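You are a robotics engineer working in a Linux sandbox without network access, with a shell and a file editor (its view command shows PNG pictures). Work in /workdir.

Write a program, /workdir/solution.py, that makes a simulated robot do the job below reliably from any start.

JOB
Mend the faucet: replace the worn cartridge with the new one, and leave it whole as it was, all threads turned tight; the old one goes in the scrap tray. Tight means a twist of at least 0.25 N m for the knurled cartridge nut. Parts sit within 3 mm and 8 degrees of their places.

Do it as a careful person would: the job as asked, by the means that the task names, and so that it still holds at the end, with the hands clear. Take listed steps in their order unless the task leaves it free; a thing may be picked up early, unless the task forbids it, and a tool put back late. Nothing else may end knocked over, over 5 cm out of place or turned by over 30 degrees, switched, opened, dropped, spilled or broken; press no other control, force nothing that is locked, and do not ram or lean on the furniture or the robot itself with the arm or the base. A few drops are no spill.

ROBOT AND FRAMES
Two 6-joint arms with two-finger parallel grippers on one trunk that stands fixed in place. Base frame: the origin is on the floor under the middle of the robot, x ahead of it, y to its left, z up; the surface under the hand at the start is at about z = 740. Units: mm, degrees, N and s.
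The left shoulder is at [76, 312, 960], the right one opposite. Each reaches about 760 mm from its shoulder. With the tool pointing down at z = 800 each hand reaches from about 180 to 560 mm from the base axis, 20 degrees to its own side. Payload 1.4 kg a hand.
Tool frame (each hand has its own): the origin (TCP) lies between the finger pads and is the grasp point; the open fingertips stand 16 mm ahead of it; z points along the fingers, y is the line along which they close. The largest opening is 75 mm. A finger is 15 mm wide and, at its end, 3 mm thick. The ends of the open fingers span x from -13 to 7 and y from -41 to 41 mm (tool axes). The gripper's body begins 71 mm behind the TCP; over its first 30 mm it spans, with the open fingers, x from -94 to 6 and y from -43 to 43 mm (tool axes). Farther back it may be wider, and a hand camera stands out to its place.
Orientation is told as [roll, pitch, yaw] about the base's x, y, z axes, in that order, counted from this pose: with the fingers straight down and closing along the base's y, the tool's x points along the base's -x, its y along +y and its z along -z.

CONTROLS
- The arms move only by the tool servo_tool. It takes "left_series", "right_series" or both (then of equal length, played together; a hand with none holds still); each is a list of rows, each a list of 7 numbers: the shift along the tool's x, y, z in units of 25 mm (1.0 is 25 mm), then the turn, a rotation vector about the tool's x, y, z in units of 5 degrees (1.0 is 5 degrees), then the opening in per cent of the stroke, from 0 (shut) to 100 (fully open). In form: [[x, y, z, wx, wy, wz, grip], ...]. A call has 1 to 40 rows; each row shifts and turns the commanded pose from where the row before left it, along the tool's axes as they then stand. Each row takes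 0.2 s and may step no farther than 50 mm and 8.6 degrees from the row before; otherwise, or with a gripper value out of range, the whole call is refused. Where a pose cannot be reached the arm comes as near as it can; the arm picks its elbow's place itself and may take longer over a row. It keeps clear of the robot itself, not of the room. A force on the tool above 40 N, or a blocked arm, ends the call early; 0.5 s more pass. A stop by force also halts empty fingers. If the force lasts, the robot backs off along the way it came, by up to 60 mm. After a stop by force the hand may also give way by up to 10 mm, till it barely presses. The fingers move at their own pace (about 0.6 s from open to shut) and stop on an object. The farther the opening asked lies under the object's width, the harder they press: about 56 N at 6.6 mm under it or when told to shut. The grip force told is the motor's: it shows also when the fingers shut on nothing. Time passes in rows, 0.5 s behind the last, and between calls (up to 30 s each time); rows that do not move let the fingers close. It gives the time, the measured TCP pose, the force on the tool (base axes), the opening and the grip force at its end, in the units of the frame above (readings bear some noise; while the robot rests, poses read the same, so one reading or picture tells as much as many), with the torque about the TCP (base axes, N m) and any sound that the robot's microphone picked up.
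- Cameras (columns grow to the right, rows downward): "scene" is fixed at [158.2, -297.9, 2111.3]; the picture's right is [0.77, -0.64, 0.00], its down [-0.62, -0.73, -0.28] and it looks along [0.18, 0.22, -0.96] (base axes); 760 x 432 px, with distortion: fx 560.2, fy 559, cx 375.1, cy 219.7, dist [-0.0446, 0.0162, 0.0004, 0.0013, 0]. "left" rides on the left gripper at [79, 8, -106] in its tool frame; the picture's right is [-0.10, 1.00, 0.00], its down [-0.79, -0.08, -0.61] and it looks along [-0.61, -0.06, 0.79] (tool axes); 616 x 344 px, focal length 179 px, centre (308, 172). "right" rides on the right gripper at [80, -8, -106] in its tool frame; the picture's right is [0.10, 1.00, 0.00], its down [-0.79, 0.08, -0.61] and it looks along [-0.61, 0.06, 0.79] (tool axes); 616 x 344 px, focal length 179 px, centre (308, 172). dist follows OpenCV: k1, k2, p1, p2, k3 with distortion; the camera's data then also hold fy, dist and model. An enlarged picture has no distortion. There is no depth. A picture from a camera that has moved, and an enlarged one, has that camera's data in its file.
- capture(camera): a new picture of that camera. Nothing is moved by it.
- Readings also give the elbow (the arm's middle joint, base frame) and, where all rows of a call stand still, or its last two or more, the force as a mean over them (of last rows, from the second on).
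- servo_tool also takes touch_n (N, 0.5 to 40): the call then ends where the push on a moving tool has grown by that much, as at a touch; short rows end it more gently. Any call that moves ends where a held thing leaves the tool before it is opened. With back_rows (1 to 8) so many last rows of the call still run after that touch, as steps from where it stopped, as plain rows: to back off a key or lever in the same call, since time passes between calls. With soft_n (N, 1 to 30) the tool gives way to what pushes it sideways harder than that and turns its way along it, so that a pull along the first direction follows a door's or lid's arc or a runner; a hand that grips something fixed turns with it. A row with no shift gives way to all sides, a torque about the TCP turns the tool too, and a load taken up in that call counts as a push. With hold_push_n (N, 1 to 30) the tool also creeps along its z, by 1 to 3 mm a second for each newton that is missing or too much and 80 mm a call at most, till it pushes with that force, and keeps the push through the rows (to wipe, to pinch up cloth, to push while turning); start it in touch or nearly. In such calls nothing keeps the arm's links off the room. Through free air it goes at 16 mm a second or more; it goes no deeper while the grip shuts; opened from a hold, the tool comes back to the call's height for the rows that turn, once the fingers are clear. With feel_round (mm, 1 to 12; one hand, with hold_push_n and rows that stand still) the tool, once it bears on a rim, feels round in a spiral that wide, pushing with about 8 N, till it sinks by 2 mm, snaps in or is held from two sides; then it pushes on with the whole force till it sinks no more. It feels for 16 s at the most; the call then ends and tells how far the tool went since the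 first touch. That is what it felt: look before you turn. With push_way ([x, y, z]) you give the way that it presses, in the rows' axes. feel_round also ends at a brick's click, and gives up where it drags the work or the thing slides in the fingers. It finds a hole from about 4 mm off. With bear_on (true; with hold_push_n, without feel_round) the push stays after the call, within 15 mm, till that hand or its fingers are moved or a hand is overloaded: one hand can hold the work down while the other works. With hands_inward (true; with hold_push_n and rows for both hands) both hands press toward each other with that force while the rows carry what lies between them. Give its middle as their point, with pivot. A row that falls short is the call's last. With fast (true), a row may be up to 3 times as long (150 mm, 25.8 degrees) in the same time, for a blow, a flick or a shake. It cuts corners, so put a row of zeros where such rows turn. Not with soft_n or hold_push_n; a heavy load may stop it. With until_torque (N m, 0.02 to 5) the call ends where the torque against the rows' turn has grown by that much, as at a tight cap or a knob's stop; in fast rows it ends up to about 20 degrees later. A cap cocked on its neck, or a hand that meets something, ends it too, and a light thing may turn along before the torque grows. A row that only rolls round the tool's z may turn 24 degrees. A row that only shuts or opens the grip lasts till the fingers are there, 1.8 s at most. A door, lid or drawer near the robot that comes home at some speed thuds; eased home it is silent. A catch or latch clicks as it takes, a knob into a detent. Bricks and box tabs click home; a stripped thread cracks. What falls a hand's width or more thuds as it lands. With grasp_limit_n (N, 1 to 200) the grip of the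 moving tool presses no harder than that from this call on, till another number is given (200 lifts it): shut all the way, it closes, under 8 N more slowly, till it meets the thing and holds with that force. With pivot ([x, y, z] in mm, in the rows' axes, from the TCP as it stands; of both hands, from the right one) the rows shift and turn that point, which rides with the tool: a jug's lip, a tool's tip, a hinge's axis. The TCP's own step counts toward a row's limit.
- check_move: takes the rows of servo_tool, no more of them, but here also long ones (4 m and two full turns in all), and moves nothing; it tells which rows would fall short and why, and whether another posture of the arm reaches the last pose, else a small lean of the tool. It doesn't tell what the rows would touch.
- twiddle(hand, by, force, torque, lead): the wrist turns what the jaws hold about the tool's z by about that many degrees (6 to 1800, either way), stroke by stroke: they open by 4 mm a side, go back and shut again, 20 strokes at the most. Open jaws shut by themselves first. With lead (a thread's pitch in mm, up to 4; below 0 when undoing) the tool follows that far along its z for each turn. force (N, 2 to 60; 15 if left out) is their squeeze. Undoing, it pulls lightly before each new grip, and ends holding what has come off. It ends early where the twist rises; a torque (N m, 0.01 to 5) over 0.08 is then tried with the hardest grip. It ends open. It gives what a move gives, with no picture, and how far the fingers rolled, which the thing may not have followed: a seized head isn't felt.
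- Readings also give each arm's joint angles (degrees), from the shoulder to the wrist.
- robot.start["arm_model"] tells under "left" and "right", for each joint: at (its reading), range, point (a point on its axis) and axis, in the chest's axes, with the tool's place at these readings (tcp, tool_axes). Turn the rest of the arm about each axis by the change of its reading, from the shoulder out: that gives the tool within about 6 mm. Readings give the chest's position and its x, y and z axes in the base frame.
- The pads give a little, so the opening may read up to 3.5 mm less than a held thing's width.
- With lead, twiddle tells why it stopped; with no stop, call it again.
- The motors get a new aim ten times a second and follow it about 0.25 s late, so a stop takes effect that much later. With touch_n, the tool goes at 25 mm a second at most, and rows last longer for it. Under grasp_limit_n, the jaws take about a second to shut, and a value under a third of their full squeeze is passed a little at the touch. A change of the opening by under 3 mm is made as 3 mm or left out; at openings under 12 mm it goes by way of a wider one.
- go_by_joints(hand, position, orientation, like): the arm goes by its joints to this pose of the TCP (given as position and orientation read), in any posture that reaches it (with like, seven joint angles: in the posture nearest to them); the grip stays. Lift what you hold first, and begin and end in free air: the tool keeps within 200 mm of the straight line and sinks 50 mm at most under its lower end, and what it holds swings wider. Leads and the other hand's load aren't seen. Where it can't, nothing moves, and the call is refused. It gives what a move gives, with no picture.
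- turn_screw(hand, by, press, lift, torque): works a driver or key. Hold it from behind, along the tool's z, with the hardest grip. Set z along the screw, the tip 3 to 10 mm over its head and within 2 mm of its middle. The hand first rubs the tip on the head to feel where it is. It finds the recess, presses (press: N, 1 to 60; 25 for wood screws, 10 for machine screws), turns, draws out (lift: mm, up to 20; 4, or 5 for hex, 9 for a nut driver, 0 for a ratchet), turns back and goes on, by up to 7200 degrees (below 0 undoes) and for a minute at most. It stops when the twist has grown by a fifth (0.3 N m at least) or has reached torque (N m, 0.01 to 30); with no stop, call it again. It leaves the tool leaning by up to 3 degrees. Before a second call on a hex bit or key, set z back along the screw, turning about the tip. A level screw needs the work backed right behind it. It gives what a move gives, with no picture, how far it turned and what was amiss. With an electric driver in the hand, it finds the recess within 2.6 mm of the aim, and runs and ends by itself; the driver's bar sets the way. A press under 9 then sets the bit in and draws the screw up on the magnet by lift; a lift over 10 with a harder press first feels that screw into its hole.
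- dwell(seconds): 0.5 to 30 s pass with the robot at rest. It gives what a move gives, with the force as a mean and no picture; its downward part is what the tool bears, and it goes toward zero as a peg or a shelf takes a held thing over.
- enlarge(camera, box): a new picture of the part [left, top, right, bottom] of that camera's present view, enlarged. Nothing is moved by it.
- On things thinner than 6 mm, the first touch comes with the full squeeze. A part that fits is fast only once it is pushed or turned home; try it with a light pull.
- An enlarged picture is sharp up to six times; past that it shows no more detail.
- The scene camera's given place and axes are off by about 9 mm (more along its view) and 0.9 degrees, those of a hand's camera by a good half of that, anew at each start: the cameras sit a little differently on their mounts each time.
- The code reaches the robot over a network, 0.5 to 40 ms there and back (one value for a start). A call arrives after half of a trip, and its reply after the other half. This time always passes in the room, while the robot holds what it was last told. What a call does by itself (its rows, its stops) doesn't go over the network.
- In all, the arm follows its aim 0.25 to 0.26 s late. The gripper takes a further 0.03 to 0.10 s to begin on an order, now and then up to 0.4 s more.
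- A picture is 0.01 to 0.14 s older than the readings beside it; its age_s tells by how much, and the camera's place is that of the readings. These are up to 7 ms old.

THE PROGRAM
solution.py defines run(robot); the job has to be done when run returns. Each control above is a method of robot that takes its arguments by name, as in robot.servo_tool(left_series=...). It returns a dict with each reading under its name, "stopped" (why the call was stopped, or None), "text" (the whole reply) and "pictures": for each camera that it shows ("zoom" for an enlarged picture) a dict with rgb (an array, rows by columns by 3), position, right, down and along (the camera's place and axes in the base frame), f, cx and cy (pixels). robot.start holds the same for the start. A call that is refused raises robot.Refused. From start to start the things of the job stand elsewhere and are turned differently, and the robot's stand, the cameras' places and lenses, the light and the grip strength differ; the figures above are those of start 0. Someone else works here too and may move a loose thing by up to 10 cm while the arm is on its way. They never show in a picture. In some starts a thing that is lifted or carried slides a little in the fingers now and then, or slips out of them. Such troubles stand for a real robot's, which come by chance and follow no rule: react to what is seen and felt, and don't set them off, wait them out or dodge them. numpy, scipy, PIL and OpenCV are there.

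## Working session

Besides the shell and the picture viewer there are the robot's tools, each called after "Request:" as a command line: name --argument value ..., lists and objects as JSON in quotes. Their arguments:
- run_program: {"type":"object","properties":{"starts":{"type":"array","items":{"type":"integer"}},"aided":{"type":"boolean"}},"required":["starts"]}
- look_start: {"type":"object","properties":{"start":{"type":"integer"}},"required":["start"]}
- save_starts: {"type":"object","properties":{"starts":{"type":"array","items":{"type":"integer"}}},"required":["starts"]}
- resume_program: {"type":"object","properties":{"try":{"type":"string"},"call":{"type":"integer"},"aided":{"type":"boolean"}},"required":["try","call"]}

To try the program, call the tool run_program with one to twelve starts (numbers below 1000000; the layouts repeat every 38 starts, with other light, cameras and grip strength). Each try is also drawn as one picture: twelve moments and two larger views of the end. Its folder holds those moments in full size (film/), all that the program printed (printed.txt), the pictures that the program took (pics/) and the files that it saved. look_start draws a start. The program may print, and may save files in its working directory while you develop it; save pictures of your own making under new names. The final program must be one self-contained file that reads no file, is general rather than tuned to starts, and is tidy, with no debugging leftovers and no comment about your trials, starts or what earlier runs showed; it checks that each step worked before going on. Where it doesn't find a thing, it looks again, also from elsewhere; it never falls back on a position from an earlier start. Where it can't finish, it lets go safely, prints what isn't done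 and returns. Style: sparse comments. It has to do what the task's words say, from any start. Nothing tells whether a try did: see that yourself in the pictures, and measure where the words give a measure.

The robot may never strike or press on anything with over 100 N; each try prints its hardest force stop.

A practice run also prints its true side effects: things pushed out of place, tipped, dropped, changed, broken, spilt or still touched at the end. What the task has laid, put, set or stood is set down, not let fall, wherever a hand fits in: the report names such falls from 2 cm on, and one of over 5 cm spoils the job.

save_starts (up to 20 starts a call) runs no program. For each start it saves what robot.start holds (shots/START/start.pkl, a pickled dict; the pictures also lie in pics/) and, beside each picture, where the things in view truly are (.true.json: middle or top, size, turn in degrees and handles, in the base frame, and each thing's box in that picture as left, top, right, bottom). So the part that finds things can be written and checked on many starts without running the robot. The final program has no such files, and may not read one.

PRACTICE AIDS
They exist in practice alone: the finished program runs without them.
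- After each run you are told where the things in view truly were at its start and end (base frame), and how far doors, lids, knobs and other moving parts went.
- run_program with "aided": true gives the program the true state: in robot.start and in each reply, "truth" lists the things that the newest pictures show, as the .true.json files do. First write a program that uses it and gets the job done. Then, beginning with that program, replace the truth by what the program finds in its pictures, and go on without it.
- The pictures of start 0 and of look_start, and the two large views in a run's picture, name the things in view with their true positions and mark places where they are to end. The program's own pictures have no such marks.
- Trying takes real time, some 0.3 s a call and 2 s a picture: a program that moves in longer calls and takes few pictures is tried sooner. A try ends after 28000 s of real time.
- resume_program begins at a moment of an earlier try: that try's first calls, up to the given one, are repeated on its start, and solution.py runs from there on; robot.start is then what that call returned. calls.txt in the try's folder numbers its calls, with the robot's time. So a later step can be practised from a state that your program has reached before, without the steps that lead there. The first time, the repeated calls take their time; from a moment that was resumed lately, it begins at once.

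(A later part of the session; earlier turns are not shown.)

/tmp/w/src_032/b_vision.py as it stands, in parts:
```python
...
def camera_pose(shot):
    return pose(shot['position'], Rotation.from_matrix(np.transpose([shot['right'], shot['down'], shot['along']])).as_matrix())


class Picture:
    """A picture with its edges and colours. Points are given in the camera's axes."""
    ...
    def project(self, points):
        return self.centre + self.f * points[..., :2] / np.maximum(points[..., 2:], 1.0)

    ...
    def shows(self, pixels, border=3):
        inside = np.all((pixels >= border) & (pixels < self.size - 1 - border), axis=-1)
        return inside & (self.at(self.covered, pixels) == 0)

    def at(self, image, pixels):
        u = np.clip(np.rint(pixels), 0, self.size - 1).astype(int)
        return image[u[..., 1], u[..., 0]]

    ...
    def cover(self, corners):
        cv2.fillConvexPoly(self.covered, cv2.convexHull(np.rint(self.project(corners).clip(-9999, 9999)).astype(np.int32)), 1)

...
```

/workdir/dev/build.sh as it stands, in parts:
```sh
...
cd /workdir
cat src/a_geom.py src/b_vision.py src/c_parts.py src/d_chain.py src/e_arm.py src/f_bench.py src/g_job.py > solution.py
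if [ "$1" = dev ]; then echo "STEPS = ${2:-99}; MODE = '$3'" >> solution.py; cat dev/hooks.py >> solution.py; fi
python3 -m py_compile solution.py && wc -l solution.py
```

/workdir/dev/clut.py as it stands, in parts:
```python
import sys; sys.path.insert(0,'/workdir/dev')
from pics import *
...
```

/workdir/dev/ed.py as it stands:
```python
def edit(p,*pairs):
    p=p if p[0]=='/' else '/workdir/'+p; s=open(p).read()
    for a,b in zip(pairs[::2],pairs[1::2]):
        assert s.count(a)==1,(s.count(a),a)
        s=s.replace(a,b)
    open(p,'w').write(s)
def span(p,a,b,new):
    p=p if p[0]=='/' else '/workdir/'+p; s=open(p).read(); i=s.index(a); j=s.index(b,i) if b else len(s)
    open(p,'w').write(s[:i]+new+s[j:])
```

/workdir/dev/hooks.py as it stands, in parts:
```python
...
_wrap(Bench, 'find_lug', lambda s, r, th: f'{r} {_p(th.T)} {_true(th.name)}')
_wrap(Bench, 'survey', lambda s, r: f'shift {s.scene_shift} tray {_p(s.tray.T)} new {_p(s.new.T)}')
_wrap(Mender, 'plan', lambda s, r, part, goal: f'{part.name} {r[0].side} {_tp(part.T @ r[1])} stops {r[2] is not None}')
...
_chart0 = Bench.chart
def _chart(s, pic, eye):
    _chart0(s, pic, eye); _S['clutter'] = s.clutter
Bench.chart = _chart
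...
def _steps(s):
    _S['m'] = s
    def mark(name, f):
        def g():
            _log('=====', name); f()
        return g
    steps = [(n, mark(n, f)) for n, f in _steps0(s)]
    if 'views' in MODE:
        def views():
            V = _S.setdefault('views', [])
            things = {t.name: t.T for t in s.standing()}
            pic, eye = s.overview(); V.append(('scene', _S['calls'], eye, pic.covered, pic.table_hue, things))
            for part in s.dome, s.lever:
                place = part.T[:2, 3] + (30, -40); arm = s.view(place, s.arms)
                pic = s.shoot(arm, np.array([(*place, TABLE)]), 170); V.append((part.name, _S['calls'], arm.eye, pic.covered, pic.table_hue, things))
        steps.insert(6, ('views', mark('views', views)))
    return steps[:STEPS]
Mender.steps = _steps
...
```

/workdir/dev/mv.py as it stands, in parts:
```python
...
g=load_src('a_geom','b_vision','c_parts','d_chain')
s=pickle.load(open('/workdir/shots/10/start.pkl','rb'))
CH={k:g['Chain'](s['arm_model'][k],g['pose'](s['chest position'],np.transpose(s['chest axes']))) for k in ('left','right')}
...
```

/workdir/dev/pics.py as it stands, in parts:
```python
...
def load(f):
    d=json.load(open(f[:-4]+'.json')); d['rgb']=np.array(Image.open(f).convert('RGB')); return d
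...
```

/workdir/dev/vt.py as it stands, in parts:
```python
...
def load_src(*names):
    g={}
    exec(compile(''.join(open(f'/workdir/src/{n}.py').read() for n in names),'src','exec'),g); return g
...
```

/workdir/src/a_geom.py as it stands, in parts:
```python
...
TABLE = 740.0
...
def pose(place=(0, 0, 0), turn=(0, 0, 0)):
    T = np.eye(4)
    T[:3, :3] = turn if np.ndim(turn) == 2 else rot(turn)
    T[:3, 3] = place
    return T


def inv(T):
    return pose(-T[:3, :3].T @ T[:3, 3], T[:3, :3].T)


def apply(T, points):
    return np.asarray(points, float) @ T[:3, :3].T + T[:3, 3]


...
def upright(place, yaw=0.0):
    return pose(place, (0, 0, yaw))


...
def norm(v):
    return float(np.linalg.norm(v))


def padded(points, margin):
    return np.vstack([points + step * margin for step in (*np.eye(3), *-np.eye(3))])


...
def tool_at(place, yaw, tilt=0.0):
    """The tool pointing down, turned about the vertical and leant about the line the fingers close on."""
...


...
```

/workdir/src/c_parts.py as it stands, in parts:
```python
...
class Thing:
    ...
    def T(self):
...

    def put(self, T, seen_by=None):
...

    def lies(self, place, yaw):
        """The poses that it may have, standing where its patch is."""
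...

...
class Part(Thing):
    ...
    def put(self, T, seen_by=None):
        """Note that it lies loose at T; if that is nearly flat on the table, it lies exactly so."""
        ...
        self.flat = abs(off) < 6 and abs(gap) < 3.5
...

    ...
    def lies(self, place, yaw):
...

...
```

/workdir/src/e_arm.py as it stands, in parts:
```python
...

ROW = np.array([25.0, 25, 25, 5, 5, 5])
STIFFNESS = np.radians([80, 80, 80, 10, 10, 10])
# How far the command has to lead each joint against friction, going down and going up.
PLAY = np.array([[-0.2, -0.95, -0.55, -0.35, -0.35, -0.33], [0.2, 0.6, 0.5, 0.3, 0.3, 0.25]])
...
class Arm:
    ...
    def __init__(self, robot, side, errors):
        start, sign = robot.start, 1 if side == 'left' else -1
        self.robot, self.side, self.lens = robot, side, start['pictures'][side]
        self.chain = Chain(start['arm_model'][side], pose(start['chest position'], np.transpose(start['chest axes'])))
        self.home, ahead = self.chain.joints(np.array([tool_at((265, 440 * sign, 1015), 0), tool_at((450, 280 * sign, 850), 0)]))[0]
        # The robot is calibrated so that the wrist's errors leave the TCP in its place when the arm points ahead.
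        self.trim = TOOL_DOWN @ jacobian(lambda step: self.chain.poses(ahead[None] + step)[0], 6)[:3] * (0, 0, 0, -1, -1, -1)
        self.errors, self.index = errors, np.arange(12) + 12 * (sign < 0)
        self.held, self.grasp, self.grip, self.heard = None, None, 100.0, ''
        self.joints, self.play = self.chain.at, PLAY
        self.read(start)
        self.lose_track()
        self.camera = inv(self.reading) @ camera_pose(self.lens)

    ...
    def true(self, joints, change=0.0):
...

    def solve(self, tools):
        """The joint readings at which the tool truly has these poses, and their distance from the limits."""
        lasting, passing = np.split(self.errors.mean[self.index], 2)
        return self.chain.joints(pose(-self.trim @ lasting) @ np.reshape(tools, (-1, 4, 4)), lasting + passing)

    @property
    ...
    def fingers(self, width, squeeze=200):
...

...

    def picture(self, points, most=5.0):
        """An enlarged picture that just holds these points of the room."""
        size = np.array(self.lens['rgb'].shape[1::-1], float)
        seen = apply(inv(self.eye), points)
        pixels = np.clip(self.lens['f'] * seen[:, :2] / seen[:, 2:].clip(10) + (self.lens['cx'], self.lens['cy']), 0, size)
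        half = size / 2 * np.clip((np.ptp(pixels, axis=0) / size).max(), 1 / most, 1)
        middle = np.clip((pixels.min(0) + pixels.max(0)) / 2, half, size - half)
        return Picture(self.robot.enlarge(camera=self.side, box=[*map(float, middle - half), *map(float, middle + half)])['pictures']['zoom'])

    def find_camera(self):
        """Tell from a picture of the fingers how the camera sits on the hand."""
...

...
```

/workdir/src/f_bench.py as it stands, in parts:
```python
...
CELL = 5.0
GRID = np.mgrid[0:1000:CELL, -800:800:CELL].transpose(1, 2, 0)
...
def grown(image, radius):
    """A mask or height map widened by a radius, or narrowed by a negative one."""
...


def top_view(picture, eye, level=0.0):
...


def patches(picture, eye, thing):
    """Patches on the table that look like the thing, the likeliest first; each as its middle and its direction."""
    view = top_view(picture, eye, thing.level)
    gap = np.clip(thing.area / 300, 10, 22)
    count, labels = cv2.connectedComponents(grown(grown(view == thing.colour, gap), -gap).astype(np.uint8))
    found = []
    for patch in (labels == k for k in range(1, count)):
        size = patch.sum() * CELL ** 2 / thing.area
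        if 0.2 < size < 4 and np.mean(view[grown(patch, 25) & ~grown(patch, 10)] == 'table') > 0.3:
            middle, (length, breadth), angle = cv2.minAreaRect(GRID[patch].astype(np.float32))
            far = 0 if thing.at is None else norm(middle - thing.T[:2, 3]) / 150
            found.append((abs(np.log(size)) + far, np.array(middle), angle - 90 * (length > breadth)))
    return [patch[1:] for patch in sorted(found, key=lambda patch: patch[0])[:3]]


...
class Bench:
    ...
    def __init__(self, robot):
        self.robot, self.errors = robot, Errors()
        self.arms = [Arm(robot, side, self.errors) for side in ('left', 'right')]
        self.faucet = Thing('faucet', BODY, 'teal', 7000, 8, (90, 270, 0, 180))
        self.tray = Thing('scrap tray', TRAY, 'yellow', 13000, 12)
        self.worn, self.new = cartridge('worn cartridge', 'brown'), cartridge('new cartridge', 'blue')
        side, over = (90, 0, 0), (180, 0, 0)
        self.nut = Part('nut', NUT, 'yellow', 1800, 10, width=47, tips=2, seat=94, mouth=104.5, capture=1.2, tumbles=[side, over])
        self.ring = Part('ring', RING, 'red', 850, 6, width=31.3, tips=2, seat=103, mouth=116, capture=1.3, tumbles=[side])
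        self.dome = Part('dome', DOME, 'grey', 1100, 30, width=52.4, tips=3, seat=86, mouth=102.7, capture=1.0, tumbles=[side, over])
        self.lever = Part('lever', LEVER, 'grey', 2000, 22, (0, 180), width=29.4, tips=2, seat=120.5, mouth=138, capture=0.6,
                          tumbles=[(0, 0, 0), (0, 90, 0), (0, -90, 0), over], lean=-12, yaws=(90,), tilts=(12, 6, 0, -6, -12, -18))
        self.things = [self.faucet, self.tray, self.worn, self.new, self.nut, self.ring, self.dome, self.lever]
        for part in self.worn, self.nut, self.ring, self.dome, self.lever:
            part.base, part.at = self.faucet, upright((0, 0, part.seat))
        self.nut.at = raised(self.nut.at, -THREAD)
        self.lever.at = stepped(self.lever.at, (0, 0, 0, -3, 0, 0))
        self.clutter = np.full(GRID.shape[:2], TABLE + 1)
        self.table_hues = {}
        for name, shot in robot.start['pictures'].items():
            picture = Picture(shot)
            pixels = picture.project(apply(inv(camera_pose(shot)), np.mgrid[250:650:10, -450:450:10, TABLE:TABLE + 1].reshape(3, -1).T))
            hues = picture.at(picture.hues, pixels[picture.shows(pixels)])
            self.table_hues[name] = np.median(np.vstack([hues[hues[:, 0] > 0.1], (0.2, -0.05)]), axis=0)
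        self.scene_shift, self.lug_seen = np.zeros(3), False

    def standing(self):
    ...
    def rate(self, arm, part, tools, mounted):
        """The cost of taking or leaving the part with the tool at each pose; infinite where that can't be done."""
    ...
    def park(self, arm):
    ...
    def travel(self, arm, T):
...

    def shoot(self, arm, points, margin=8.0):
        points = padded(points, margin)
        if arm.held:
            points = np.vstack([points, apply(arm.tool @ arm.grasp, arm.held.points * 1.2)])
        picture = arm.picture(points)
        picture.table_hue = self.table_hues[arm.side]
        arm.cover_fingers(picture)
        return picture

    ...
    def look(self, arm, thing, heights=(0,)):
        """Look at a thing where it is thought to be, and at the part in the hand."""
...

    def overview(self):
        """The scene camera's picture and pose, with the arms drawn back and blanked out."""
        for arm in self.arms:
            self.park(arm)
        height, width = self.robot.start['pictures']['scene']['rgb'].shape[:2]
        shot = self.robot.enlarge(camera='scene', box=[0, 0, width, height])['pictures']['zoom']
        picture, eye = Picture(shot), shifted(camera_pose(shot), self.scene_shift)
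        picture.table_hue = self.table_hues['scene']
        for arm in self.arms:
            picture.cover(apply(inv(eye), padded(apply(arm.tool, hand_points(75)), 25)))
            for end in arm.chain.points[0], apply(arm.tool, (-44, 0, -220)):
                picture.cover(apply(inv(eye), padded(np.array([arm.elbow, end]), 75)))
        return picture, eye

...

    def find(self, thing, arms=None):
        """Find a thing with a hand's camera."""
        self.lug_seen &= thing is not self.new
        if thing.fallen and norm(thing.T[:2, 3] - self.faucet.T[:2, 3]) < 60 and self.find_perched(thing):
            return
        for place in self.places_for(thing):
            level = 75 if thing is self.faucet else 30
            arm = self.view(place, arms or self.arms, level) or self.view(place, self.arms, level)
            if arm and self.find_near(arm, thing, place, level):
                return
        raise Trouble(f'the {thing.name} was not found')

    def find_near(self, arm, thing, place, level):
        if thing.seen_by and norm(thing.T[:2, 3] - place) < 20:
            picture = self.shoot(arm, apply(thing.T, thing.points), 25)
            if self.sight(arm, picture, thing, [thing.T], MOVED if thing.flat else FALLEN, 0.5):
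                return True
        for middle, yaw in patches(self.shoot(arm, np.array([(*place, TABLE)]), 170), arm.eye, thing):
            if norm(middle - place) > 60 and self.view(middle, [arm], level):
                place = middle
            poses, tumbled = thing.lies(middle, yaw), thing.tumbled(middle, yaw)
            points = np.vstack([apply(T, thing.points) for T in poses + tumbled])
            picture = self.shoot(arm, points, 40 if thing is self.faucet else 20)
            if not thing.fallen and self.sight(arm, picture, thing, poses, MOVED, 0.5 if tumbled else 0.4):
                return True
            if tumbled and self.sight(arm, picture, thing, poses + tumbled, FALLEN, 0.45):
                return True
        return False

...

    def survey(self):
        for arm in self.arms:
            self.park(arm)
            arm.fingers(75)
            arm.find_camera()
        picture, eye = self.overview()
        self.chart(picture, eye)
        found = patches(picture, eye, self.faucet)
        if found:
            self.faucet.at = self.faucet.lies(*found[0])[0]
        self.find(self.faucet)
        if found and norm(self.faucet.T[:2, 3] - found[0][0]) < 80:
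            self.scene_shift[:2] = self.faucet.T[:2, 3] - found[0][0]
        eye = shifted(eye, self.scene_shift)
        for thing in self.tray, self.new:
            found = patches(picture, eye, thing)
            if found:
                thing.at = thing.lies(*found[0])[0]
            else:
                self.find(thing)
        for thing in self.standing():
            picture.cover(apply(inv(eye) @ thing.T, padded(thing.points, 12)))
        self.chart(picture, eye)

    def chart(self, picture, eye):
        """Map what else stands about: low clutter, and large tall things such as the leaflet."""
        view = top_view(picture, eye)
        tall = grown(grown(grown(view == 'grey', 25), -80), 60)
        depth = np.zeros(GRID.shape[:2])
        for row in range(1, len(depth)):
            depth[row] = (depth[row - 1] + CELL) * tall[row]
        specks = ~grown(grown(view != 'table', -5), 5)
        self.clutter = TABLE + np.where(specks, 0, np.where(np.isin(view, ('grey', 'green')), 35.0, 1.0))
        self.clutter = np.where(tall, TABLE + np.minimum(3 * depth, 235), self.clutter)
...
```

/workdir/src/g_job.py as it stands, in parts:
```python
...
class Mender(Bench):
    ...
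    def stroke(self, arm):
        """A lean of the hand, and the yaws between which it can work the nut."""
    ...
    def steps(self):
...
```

```bash
cd /workdir && cp -r src /tmp/w/src_039 && python3 - <<'E'
import sys; sys.path.insert(0,'dev')
from ed import *
edit('src/e_arm.py', '''        self.home, ahead = self.chain.joints(np.array([tool_at((265, 440 * sign, 1015), 0), tool_at((450, 280 * sign, 850), 0)]))[0]
''', '''        self.lookouts = [tool_at((x, y * sign, 990), yaw * sign, tilt) for x, y, yaw, tilt in LOOKOUTS]
        self.home, ahead = self.chain.joints(np.array([self.lookouts[0], tool_at((450, 280 * sign, 850), 0)]))[0]
''', '''ROW = np.array([25.0, 25, 25, 5, 5, 5])
''', '''ROW = np.array([25.0, 25, 25, 5, 5, 5])
LOOKOUTS = [(290, 430, 0, -10), (310, 190, 0, -10), (280, -50, -20, -15)]
''', '''        """The joint readings at which the tool truly has these poses, and their distance from the limits."""
        lasting, passing = np.split(self.errors.mean[self.index], 2)
        return self.chain.joints(pose(-self.trim @ lasting) @ np.reshape(tools, (-1, 4, 4)), lasting + passing)
''', '''        """The joint readings at which the tool truly has these poses, and how far both read and true joints keep off their limits."""
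        tools, (lasting, passing) = np.reshape(tools, (-1, 4, 4)), np.split(self.errors.mean[self.index], 2)
        joints, spare = self.chain.joints(pose(-self.trim @ lasting) @ tools, lasting + passing)
        return joints, np.minimum(spare, self.chain.joints(tools)[1] + 1)
''', '''    def picture(self, points, most=5.0):
        """An enlarged picture that just holds these points of the room."""
        size = np.array(self.lens['rgb'].shape[1::-1], float)
''', '''    def picture(self, points, most=5.0):
        """A picture that just holds these points of the room, enlarged by so much at most."""
        size = np.array(self.lens['rgb'].shape[1::-1], float)
''')
edit('src/f_bench.py', '''the likeliest first; each as its middle and its direction."""''', '''each as its cost, its middle and its direction."""''',
'''            far = 0 if thing.at is None else norm(middle - thing.T[:2, 3]) / 150
            found.append((abs(np.log(size)) + far, np.array(middle), angle - 90 * (length > breadth)))
    return [patch[1:] for patch in sorted(found, key=lambda patch: patch[0])[:3]]
''', '''            far = norm(middle - eye[:2, 3]) / 500 if thing.at is None else norm(middle - thing.T[:2, 3]) / 150
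            found.append((abs(np.log(size)) + far, middle, angle - 90 * (length > breadth)))
    return sorted(found)[:3]
''', '''        for name, shot in robot.start['pictures'].items():
            picture = Picture(shot)
            pixels = picture.project(apply(inv(camera_pose(shot)), np.mgrid[250:650:10, -450:450:10, TABLE:TABLE + 1].reshape(3, -1).T))
            hues = picture.at(picture.hues, pixels[picture.shows(pixels)])
            self.table_hues[name] = np.median(np.vstack([hues[hues[:, 0] > 0.1], (0.2, -0.05)]), axis=0)
        self.scene_shift, self.lug_seen = np.zeros(3), False
''', '''        for arm in self.arms:
            picture = Picture(arm.lens)
            pixels = picture.project(apply(inv(arm.eye), np.mgrid[250:650:10, -450:450:10, TABLE:TABLE + 1].reshape(3, -1).T))
            hues = picture.at(picture.hues, pixels[picture.shows(pixels)])
            self.table_hues[arm.side] = np.median(np.vstack([hues[hues[:, 0] > 0.1], (0.2, -0.05)]), axis=0)
        self.lug_seen = False
''', '''    def shoot(self, arm, points, margin=8.0):
        points = padded(points, margin)''', '''    def shoot(self, arm, points, margin=8.0, most=5.0):
        points = padded(points, margin)''', 'picture = arm.picture(points)', 'picture = arm.picture(points, most)',
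'''        for middle, yaw in patches(self.shoot(arm, np.array([(*place, TABLE)]), 170), arm.eye, thing):
            if norm(middle - place) > 60 and''', '''        for _, middle, yaw in patches(self.shoot(arm, np.array([(*place, TABLE)]), 170), arm.eye, thing):
            if norm(np.subtract(middle, place)) > 60 and''',
'for place in self.places_for(thing):', 'for place in self.places_for(thing, (arms or self.arms)[0]):')
span('src/f_bench.py', '    def overview(self):', '    def find(self', '''    def overview(self, arm, lookout):
        self.travel(arm, lookout)
        return self.shoot(arm, lookout[None, :3, 3], most=1)

    def places_for(self, thing, arm):
        """Where to look for a thing: where it was, where its like shows from high up, then all over the table."""
        if thing.at is not None:
            yield thing.T[:2, 3]
        for lookout in arm.lookouts:
            yield from (middle for _, middle, _ in patches(self.overview(arm, lookout), arm.eye, thing))
        yield from itertools.product((520, 340), (250, 450, 50, -150, -350))

''')
span('src/f_bench.py', '    def survey(self):', None, '''    def survey(self):
        for arm in self.arms:
            self.park(arm)
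            arm.fingers(75)
            arm.find_camera()
        self.find(self.faucet)
        arm, shots = self.faucet.seen_by, []
        for lookout in reversed(arm.lookouts):
            shots.append((self.overview(arm, lookout), arm.joints))
            self.look(arm, self.faucet)
        views = [(picture, arm.true(joints)[0] @ arm.camera) for picture, joints in shots]
        for thing in self.tray, self.new:
            found = sorted(patch for view in views for patch in patches(*view, thing))
            if found:
                thing.at = thing.lies(*found[0][1:])[0]
            else:
                self.find(thing)
        self.chart(views)

    def chart(self, views):
        """Map what else stands about: low clutter, and large tall things such as the leaflet."""
        for (picture, eye), thing in itertools.product(views, self.standing()):
            picture.cover(apply(inv(eye) @ thing.T, padded(thing.points, 12)))
        colours = np.array([top_view(*view) for view in views])
        taken = ~(colours == 'table').any(0)
        tall = grown(grown(grown(taken & (colours == 'grey').any(0), 25), -80), 60)
        depth = np.zeros(GRID.shape[:2])
        for row in range(1, len(depth)):
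            depth[row] = (depth[row - 1] + CELL) * tall[row]
        low = grown(grown(taken, -5), 5) * np.where(np.isin(colours, ('grey', 'green')).any(0), 35.0, 1.0)
        self.clutter = TABLE + np.where(tall, np.minimum(3 * depth, 235), low)
        self.clutter[GRID[..., 0] < 145] = TABLE + 200
''')
edit('dev/hooks.py', "f'shift {s.scene_shift} tray", "f'errors {s.errors.mean[3:6]} tray", '''def _chart(s, pic, eye):
    _chart0(s, pic, eye)''', '''def _chart(s, views):
    _chart0(s, views)''')
span('dev/hooks.py', "    if 'views' in MODE:", '    return steps[:STEPS]', '')
E
sh dev/build.sh dev 1
cat > dev/feas.py <<'E'
import sys; sys.path.insert(0,'/workdir/dev')
from vt import *
g=load_src('a_geom','b_vision','c_parts','d_chain','e_arm','f_bench','g_job'); globals().update({k:v for k,v in g.items() if k[0]!='_'})
class R: start=pickle.load(open('/workdir/shots/10/start.pkl','rb')); Refused=KeyError
m=Mender(R); m.clutter[:]=740; arm=m.arms[0]
for xy in (525,130),(525,330),(525,230),(425,130),(425,330),(550,130):
  m.faucet.put(upright((*xy,740),0))
  for e in [(0,0,0),(8,0,0),(-8,0,0),(-5,4,7),(-5,-4,-7),(6,4,-7),(6,-4,7)]:
    m.errors.mean[3:6]=e; out=[]
    for p in m.lever,m.dome,m.ring,m.nut,m.worn:
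        c=m.rate(arm,p,p.T@p.grasps,True); out.append(f'{np.isfinite(c).sum():3d} {c.min():4.1f}')
    try: st=m.stroke(arm); st=f'{st[0]} {st[2]-st[1]:.0f}'
    except Trouble as t: st='NONE'
    print(xy,e,*out,st,arm.solve(arm.lookouts)[1].min().round(),sep=' | ')
E
python3 dev/feas.py
```

```text
1781 solution.py
(525, 130) | (0, 0, 0) |   3  2.6 |  23  1.9 |  24  1.9 |  26  1.8 |  14  1.9 | -15 126 | 14.0
(525, 130) | (8, 0, 0) |   4  2.5 |  28  1.8 |  30  1.9 |  41  1.8 |  26  1.8 | -10 126 | 15.0
(525, 130) | (-8, 0, 0) |   0  inf |   5  2.9 |   6  3.0 |   6  2.8 |   6  2.9 | -20 110 | 5.0
(525, 130) | (-5, 4, 7) |   1  3.8 |  11  2.3 |  11  2.3 |  13  2.2 |   8  2.2 | -15 115 | 9.0
(525, 130) | (-5, -4, -7) |   1  4.0 |   8  2.4 |   8  2.4 |  11  2.3 |   8  2.4 | -20 126 | 7.0
(525, 130) | (6, 4, -7) |   4  2.7 |  28  1.8 |  30  1.8 |  41  1.8 |  26  1.8 | -10 126 | 15.0
(525, 130) | (6, -4, 7) |   4  2.5 |  28  1.8 |  30  1.8 |  40  1.8 |  26  1.8 | -10 126 | 14.0
(525, 330) | (0, 0, 0) |   6  1.8 |  66  1.4 |  66  1.4 |  68  1.3 |  37  1.4 | -5 126 | 14.0
(525, 330) | (8, 0, 0) |   6  1.7 |  68  1.3 |  68  1.3 |  71  1.3 |  40  1.3 | -5 126 | 15.0
(525, 330) | (-8, 0, 0) |   0  inf |  17  1.9 |  17  1.9 |  19  1.9 |  10  1.9 | -15 126 | 5.0
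(525, 330) | (-5, 4, 7) |   0  inf |  32  1.7 |  32  1.8 |  35  1.7 |  24  1.7 | -10 126 | 9.0
(525, 330) | (-5, -4, -7) |   0  inf |  32  1.7 |  33  1.7 |  35  1.7 |  23  1.7 | -10 126 | 7.0
(525, 330) | (6, 4, -7) |   6  1.7 |  65  1.3 |  65  1.3 |  68  1.3 |  38  1.3 | -5 126 | 15.0
(525, 330) | (6, -4, 7) |   6  1.7 |  68  1.3 |  68  1.3 |  71  1.2 |  40  1.3 | -5 126 | 14.0
(525, 230) | (0, 0, 0) |   6  2.1 |  66  1.5 |  66  1.6 |  68  1.5 |  37  1.5 | -5 126 | 14.0
(525, 230) | (8, 0, 0) |   6  2.0 |  67  1.4 |  67  1.5 |  68  1.4 |  38  1.4 | -5 126 | 15.0
(525, 230) | (-8, 0, 0) |   0  inf |  17  2.0 |  18  2.0 |  18  2.0 |  10  2.0 | -15 126 | 5.0
(525, 230) | (-5, 4, 7) |   1  4.8 |  30  1.8 |  30  1.8 |  32  1.8 |  20  1.8 | -10 126 | 9.0
(525, 230) | (-5, -4, -7) |   2  4.2 |  29  1.8 |  29  1.8 |  31  1.8 |  19  1.8 | -10 126 | 7.0
(525, 230) | (6, 4, -7) |   6  2.0 |  65  1.4 |  65  1.5 |  66  1.4 |  37  1.4 | -5 126 | 15.0
(525, 230) | (6, -4, 7) |   6  1.9 |  67  1.4 |  67  1.4 |  68  1.4 |  38  1.4 | -5 126 | 14.0
(425, 130) | (0, 0, 0) |   5  2.4 |  78  0.8 |  78  0.8 |  78  0.8 |  47  0.8 | 0 126 | 14.0
(425, 130) | (8, 0, 0) |   5  2.5 |  77  0.8 |  77  0.8 |  77  0.8 |  46  0.8 | 0 126 | 15.0
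(425, 130) | (-8, 0, 0) |   5  2.3 |  72  1.2 |  72  1.2 |  77  1.2 |  46  1.2 | -5 126 | 5.0
(425, 130) | (-5, 4, 7) |   6  2.3 |  75  1.1 |  75  1.1 |  75  1.0 |  45  1.0 | 0 126 | 9.0
(425, 130) | (-5, -4, -7) |   3  3.6 |  74  1.1 |  74  1.2 |  75  1.1 |  45  1.1 | 0 126 | 7.0
(425, 130) | (6, 4, -7) |   3  3.0 |  76  0.8 |  76  0.8 |  76  0.8 |  46  0.8 | 0 126 | 15.0
(425, 130) | (6, -4, 7) |   6  2.3 |  78  0.8 |  78  0.8 |  78  0.8 |  46  0.8 | 0 126 | 14.0
(425, 330) | (0, 0, 0) |   6  0.9 |  78  0.7 |  78  0.7 |  78  0.7 |  47  0.7 | 0 126 | 14.0
(425, 330) | (8, 0, 0) |   6  0.9 |  78  0.7 |  78  0.7 |  78  0.7 |  47  0.7 | 0 126 | 15.0
(425, 330) | (-8, 0, 0) |   6  1.3 |  78  1.1 |  78  1.1 |  78  1.0 |  47  1.0 | 0 126 | 5.0
(425, 330) | (-5, 4, 7) |   6  1.0 |  75  0.9 |  75  0.9 |  75  0.8 |  45  0.9 | 0 126 | 9.0
(425, 330) | (-5, -4, -7) |   6  1.1 |  75  0.9 |  75  0.9 |  75  0.9 |  45  0.9 | 0 126 | 7.0
(425, 330) | (6, 4, -7) |   6  0.9 |  77  0.7 |  77  0.7 |  77  0.7 |  46  0.7 | 0 126 | 15.0
(425, 330) | (6, -4, 7) |   6  0.9 |  76  0.7 |  76  0.7 |  76  0.7 |  46  0.7 | 0 126 | 14.0
(550, 130) | (0, 0, 0) |   1  4.8 |   7  2.5 |   7  2.6 |   7  2.4 |   7  2.5 | -20 125 | 14.0
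(550, 130) | (8, 0, 0) |   2  4.2 |   7  2.4 |   7  2.4 |  11  2.3 |   8  2.4 | -20 126 | 15.0
(550, 130) | (-8, 0, 0) |   0  inf |   0  inf |   0  inf |   0  inf |   0  inf | NONE | 5.0
(550, 130) | (-5, 4, 7) |   0  inf |   1  4.7 |   2  4.8 |   3  4.1 |   3  4.3 | -20 75 | 9.0
(550, 130) | (-5, -4, -7) |   0  inf |   0  inf |   0  inf |   1  5.0 |   1  5.3 | -20 60 | 7.0
(550, 130) | (6, 4, -7) |   2  4.2 |   7  2.4 |   7  2.4 |  11  2.3 |   8  2.3 | -20 126 | 15.0
(550, 130) | (6, -4, 7) |   2  4.1 |   7  2.4 |   7  2.4 |  11  2.3 |   8  2.3 | -20 126 | 14.0
```

```bash
cd /workdir && wc -l src/*.py && cat dev/build.sh && cat dev/hooks.py && cat src/a_geom.py
```

```text
  228 src/a_geom.py
  170 src/b_vision.py
  108 src/c_parts.py
   58 src/d_chain.py
  226 src/e_arm.py
  416 src/f_bench.py
  459 src/g_job.py
 1665 total
#!/bin/sh
# build.sh [dev [STEPS [MODE]]]
cd /workdir
cat src/a_geom.py src/b_vision.py src/c_parts.py src/d_chain.py src/e_arm.py src/f_bench.py src/g_job.py > solution.py
if [ "$1" = dev ]; then echo "STEPS = ${2:-99}; MODE = '$3'" >> solution.py; cat dev/hooks.py >> solution.py; fi
python3 -m py_compile solution.py && wc -l solution.py


# ================================================================ development only
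import time as _time, functools as _ft, traceback as _tb, pickle as _pk
np.set_printoptions(precision=2, suppress=True, linewidth=220)
_LOG = open('log.txt', 'w'); _S = dict(calls=0, pics=0, truth={}, t=0, n=0, t0=_time.time(), depth=0)
def _log(*a):
    print(f"[{_S['calls']:4d} {_S['t']:6.1f}]" + ' ' * _S['depth'], *a, file=_LOG, flush=True)
def _p(T):
    return 'None' if T is None else f'({T[0,3]:.1f},{T[1,3]:.1f},{T[2,3]:.1f} y{yaw_of(T):.1f} t{tilt_of(T):.1f})'
def _tp(T):
    D = T @ pose(turn=TOOL_DOWN); return _p(D)
class _Robot:
    def __init__(s, r): s.r = r; s.start = r.start; s.Refused = r.Refused
    def __getattr__(s, name):
        f = getattr(s.r, name)
        def g(**k):
            _S['calls'] += 1
            try: d = f(**k)
            except s.r.Refused as e:
                _log('REFUSED', name, e); raise
            _S['t'] = d.get('time_s', _S['t'])
            for a in 'left', 'right': _S.setdefault('force', {})[a] = d.get(a + '_wrist_force')
            if name == 'enlarge': _S['pics'] += 1; _S['shot'] = d['pictures']['zoom']
            for t in d.get('truth', []):
                if 'centre' in t: _S['truth'][t['name']] = t
            if d.get('stopped'): _log('STOP', d['stopped'][:110])
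            for l in d['text'].split('\n'):
                if l.startswith('heard') or 'short' in l: _log('TEXT', l[:200])
            return d
        return g
_NAMES = {'nut': 'knurled cartridge nut', 'ring': 'heat limit ring', 'dome': 'faucet dome', 'lever': 'faucet lever'}
def _true(name):
    t = _S['truth'].get(_NAMES.get(name, name))
    return '' if not t else f"TRUE {t['centre'][:2]} foot {t['foot_top_z'][0]} y{wrap(t['yaw'] + 180):.0f} t{t['tilt']}"
def _wrap(cls, name, fmt):
    f = getattr(cls, name)
    def g(self, *a, **k):
        _S['depth'] += 1
        try: r = f(self, *a, **k)
        except Trouble as e:
            _S['depth'] -= 1; _log(name, 'TROUBLE', e); raise
        _S['depth'] -= 1
        _log(name, fmt(self, r, *a, **k)); return r
    setattr(cls, name, g)
_locate0 = locate; _FITS = []
def locate(picture, shape, prior, cov, others=(), keep=3):
    fit = _locate0(picture, shape, prior, cov, others, keep); _FITS.append((fit, picture, shape, prior, cov, others)); return fit
def _best(tag):
    fit, pic, shape, prior, cov, others = max(_FITS, key=lambda f: f[0].score); n = len(_FITS); _FITS.clear()
    e = outline(pic, shape, fit.T, others)
    _S.setdefault('draw', []).append((_S['calls'], tag, fit.score, pic.project(apply(fit.T, e[:, :3])).astype(np.float32), fit.T, prior, cov))
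    return f'n{n} score {fit.score:.2f} match {fit.match:.2f} cnt {fit.count:.0f} d{between(prior, fit.T)}'
_wrap(Arm, 'find_camera', lambda s, r: f'{s.side} {_best("fingers")}')
_wrap(Bench, 'sight', lambda s, r, arm, pic, th, *a, **k: f'{arm.side[0]} {th.name} {r} {_best(th.name)} -> {_p(th.T) if th.at is not None else None} {_true(th.name)}')
_wrap(Bench, 'sight_held', lambda s, r, arm, pic: f'{arm.held.name} {r} {_best("held")} -> {_p(arm.tool @ arm.grasp)} {_true(arm.held.name)}')
_wrap(Bench, 'travel', lambda s, r, arm, T: f'{arm.side[0]} {_tp(T)} err {(arm.tool - T)[:3, 3]}')
_wrap(Bench, 'find', lambda s, r, th, *a: f'{th.name} flat {th.flat} base {th.base is not None}')
_wrap(Bench, 'find_lug', lambda s, r, th: f'{r} {_p(th.T)} {_true(th.name)}')
_wrap(Bench, 'survey', lambda s, r: f'errors {s.errors.mean[3:6]} tray {_p(s.tray.T)} new {_p(s.new.T)}')
_wrap(Mender, 'plan', lambda s, r, part, goal: f'{part.name} {r[0].side} {_tp(part.T @ r[1])} stops {r[2] is not None}')
_wrap(Mender, 'close_on', lambda s, r, arm, part, *a: f'{part.name} {r} w {arm.width} tool {_tp(arm.tool)}')
_wrap(Mender, 'pick', lambda s, r, arm, part, g: f'{part.name} {r}')
_wrap(Mender, 'lower', lambda s, r, arm, T: f'{_p(T)}')
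_wrap(Mender, 'stroke', lambda s, r, arm: f'{r}')
_wrap(Mender, 'screw', lambda s, r, arm, *a: f'{a} twist {r[0]:.2f} rose {r[1]:.1f} w {arm.width} {_S.pop("tw", "")} {_true("nut")}')
_wrap(Mender, 'bring', lambda s, r, arm, seat, place, *a, **k: f'{np.array(place)} {a} -> {s.offset(arm, seat)}')
_wrap(Mender, 'enter', lambda s, r, arm, seat: f'{arm.held.name} {r}')
_wrap(Mender, 'hook', lambda s, r, arm, seat: f'{r}')
_wrap(Mender, 'fit', lambda s, r, part: f'{part.name} at {_p(part.at)} {_true(part.name)} stem {yaw_of(s.new.at):.1f} {_true(s.new.name)}')
_wrap(Mender, 'tighten', lambda s, r: f'{_true("nut")}')
_wrap(Arm, 'press', lambda s, r, f: f'{f} z {s.tool[2, 3]:.1f} F {_S["force"][s.side]} w {s.width}')
_turn0 = Arm.turn
def _turn(s, *a, **k):
    _turn0(s, *a, **k)
    if s.grip == 0: _S['tw'] = _S.get('tw', '') + f'{s.twist:.2f} '.lstrip('0')
Arm.turn = _turn
_ramp0 = Arm.ramp
def _ramp(s, c, step=25.0):
    _ramp0(s, c, step)
    if step == 6: _log(f'pull lag {s.true(s.command)[0][2, 3] - s.tool[2, 3]:.0f} z {s.tool[2, 3]:.1f} F {_S["force"][s.side]}')
Arm.ramp = _ramp
_settle0 = Arm.settle
def _settle(s, w):
    a, n = norm(s.lag), _S['calls']; _settle0(s, w); _S.setdefault('settle', []).append((_S['calls'], w, a, norm(s.lag), _S['calls'] - n))
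Arm.settle = _settle
_follow0 = Arm.follow
def _follow(s, path, free=True):
    a = s.joints.copy(); play = s.play.copy()
    _follow0(s, path, free)
    _S.setdefault('moves', []).append(dict(call=_S['calls'], side=s.side, start=a, path=np.array(path), lead=s.lead.copy(), end=s.joints.copy(), free=free, held=s.held.name if s.held else None, stopped=bool(s.stopped), play=play, grip=s.grip))
Arm.follow = _follow
_chart0 = Bench.chart
def _chart(s, views):
    _chart0(s, views); _S['clutter'] = s.clutter
Bench.chart = _chart
_steps0 = Mender.steps
def _steps(s):
    _S['m'] = s
    def mark(name, f):
        def g():
            _log('=====', name); f()
        return g
    steps = [(n, mark(n, f)) for n, f in _steps0(s)]
    return steps[:STEPS]
Mender.steps = _steps
_run0 = run
def run(robot):
    try: _run0(_Robot(robot))
    except Exception:
        _log(_tb.format_exc()); print(_tb.format_exc()[-700:])
    m = _S.get('m')
    if m: _log('play', m.arms[0].play, 'errors', m.errors.mean[:6], m.errors.mean[12:18])
    _pk.dump({k: _S.get(k) for k in ('draw', 'clutter', 'moves', 'settle', 'views')}, open('dbg.pkl', 'wb'))
    print(f"calls {_S['calls']} pics {_S['pics']} real {_time.time() - _S['t0']:.0f} cpu {_time.process_time():.0f}")
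"""Mend the faucet: take it apart, swap the cartridge, and put it together again.

Lengths are in mm and angles in degrees; poses are 4 x 4 matrices.
"""
import itertools
from collections import namedtuple
from contextlib import contextmanager, suppress
from functools import partial

import cv2
import numpy as np
from scipy.spatial.transform import Rotation

TABLE = 740.0
UP = np.array([0.0, 0.0, 1.0])
TOOL_DOWN = np.diag([-1.0, 1.0, -1.0])


class Trouble(Exception):
    """A step that could not be done."""


class Dropped(Trouble):
    """The held part has left the fingers."""


# ---------------------------------------------------------------- poses

def rot(vector):
    return cv2.Rodrigues(np.radians(np.asarray(vector, float)))[0]


def pose(place=(0, 0, 0), turn=(0, 0, 0)):
    T = np.eye(4)
    T[:3, :3] = turn if np.ndim(turn) == 2 else rot(turn)
    T[:3, 3] = place
    return T


def inv(T):
    return pose(-T[:3, :3].T @ T[:3, 3], T[:3, :3].T)


def apply(T, points):
    return np.asarray(points, float) @ T[:3, :3].T + T[:3, 3]


def between(A, B):
    """Shift and rotation vector that lead from A to B, in the axes of A."""
    D = inv(A) @ B
    return np.r_[D[:3, 3], Rotation.from_matrix(D[:3, :3]).as_rotvec(degrees=True)]


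def stepped(T, step):
    return T @ pose(step[:3], step[3:])


def shifted(T, by):
    return pose(by) @ T


def raised(T, by):
    return shifted(T, UP * by)


def spun(T, point, angle):
    """T turned about the vertical through a point."""
    return upright(point, angle) @ pose(-np.asarray(point)) @ T


def upright(place, yaw=0.0):
    return pose(place, (0, 0, yaw))


def yaw_of(T):
    return float(np.degrees(np.arctan2(T[1, 0] - T[0, 1], T[0, 0] + T[1, 1])))


def tilt_of(T):
    return float(np.degrees(np.arccos(np.clip(T[2, 2], -1, 1))))


def wrap(angle, period=360.0):
    return (angle + period / 2) % period - period / 2


def norm(v):
    return float(np.linalg.norm(v))


def padded(points, margin):
    return np.vstack([points + step * margin for step in (*np.eye(3), *-np.eye(3))])


def spread(*sigmas):
    return np.diag(np.square(np.array(sigmas, float)))


def jacobian(pose_at, count):
    """How a pose moves, in its own axes, with each of the numbers it depends on."""
    base = pose_at(np.zeros(count))
    return np.transpose([between(base, pose_at(e * 0.01)) for e in np.eye(count)]) * 100


def eased(length):
    """Fractions of a way, for steps of at most 1 that begin and end gently."""
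    for count in itertools.count(max(1, int(length))):
        middles = np.arange(count) + 0.5
        steps = np.minimum(1, np.minimum(middles, count - middles) / 2.5)
        if steps.sum() >= length:
            return np.cumsum(steps) / steps.sum()


def tool_at(place, yaw, tilt=0.0):
    """The tool pointing down, turned about the vertical and leant about the line the fingers close on."""
    return upright(place, yaw) @ pose(turn=TOOL_DOWN @ rot((0, tilt, 0)))


# ---------------------------------------------------------------- shapes

def line(a, b, weight, gap=2.0):
    """Edge samples as rows: point, tangent, weight."""
    a, b = np.array(a, float), np.array(b, float)
    n = max(2, int(norm(b - a) / gap))
    points = a + np.outer((np.arange(n) + 0.5) / n, b - a)
    return np.c_[points, np.tile((b - a) / norm(b - a), (n, 1)), np.full(n, weight)]


def circle(radius, z, weight, x=0.0, y=0.0):
    n = max(12, int(radius * 2.6))
    a = np.arange(n) * 2 * np.pi / n
    c, s = np.cos(a), np.sin(a)
    return np.c_[x + radius * c, y + radius * s, np.full(n, z), -s, c, 0 * a, np.full(n, weight)]


class Round:
    """A turned solid. Its outline and its bore are lists of (radius, z, weight of that edge)."""

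    def __init__(self, outline, bore=(), sides=1.0, at=np.eye(4)):
        self.outline, self.bore = np.array(outline, float), np.array(bore, float).reshape(-1, 3)
        self.sides, self.at, self.back = sides, at, inv(at)
        rims = [circle(*rim) for rim in [*outline, *bore] if rim[2]]
        self.rims = np.vstack(rims) if rims else np.zeros((0, 7))

    def edges(self, eye):
        eye = apply(self.back, eye)
        found = [self.rims]
        for (r0, z0, _), (r1, z1, _) in zip(self.outline, self.outline[1:]):
            if z1 - z0 < 3 or not self.sides:
                continue
            cosine = (r0 + (r1 - r0) * (eye[2] - z0) / (z1 - z0)) / max(norm(eye[:2]), 1e-6)
            for side in (-1, 1) if abs(cosine) < 0.95 else ():
                a = np.arctan2(eye[1], eye[0]) + side * np.arccos(cosine)
                c, s = np.cos(a), np.sin(a)
                found.append(line((r0 * c, r0 * s, z0), (r1 * c, r1 * s, z1), self.sides, 2.5))
        e = np.vstack(found)
        return np.c_[apply(self.at, e[:, :3]), e[:, 3:6] @ self.at[:3, :3].T, e[:, 6]]

    def contains(self, points, skin=0.25):
        p = apply(self.back, points)
        r, z = np.hypot(p[..., 0], p[..., 1]), p[..., 2]
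        low, high = self.outline[0, 1] + skin, self.outline[-1, 1] - skin
        inside = (z > low) & (z < high) & (r < np.interp(z + skin, self.outline[:, 1], self.outline[:, 0]) - skin)
        if len(self.bore):
            inside &= r > np.interp(z, self.bore[:, 1], self.bore[:, 0]) + skin
        return inside


class Block:
    """A box, with weights for its bottom, upright and top edges."""

    def __init__(self, low, high, weights, gap=2.0):
        self.low, self.high = np.array(low, float), np.array(high, float)
        (x0, y0, z0), (x1, y1, z1) = low, high
        ring = [(x0, y0), (x1, y0), (x1, y1), (x0, y1)]
        found = [np.zeros((0, 7))]
        for a, b in zip(ring, ring[1:] + ring[:1]):
            ends = [((*a, z0), (*b, z0)), ((*a, z0), (*a, z1)), ((*a, z1), (*b, z1))]
            found += [line(*end, weight, gap) for end, weight in zip(ends, weights) if weight]
        self.lines = np.vstack(found)

    def edges(self, eye):
        return self.lines

    def contains(self, points, skin=0.25):
        return np.all((points > self.low + skin) & (points < self.high - skin), axis=-1)


class Marks:
    """Edges that are drawn on a surface."""

    def __init__(self, *samples):
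        self.lines = np.vstack(samples)

    def edges(self, eye):
        return self.lines

    def contains(self, points, skin=0.25):
        return np.zeros(points.shape[:-1], bool)


class Placed:
    """A piece of a shape, set at a pose within a larger shape."""

    def __init__(self, piece, at):
        self.piece, self.at, self.back = piece, at, inv(at)

    def edges(self, eye):
        e = self.piece.edges(apply(self.back, eye))
        return np.c_[apply(self.at, e[:, :3]), e[:, 3:6] @ self.at[:3, :3].T, e[:, 6]]

    def contains(self, points, skin=0.25):
        return self.piece.contains(apply(self.back, points), skin)


def hidden(points, eye, solids):
    """Which points are hidden from the eye by the solids, given as (shape, pose)."""
    rays = eye - points
    rays /= np.linalg.norm(rays, axis=1)[:, None]
    steps = np.r_[0.7, 1.3, 2:30:1.5, 30:170:3.5]
    samples = points[:, None] + rays[:, None] * steps[:, None]
    blocked = np.zeros(len(points), bool)
    for shape, T in solids:
        local = apply(inv(T), samples)
        for piece in shape:
            blocked |= piece.contains(local).any(axis=1)
    return blocked
```

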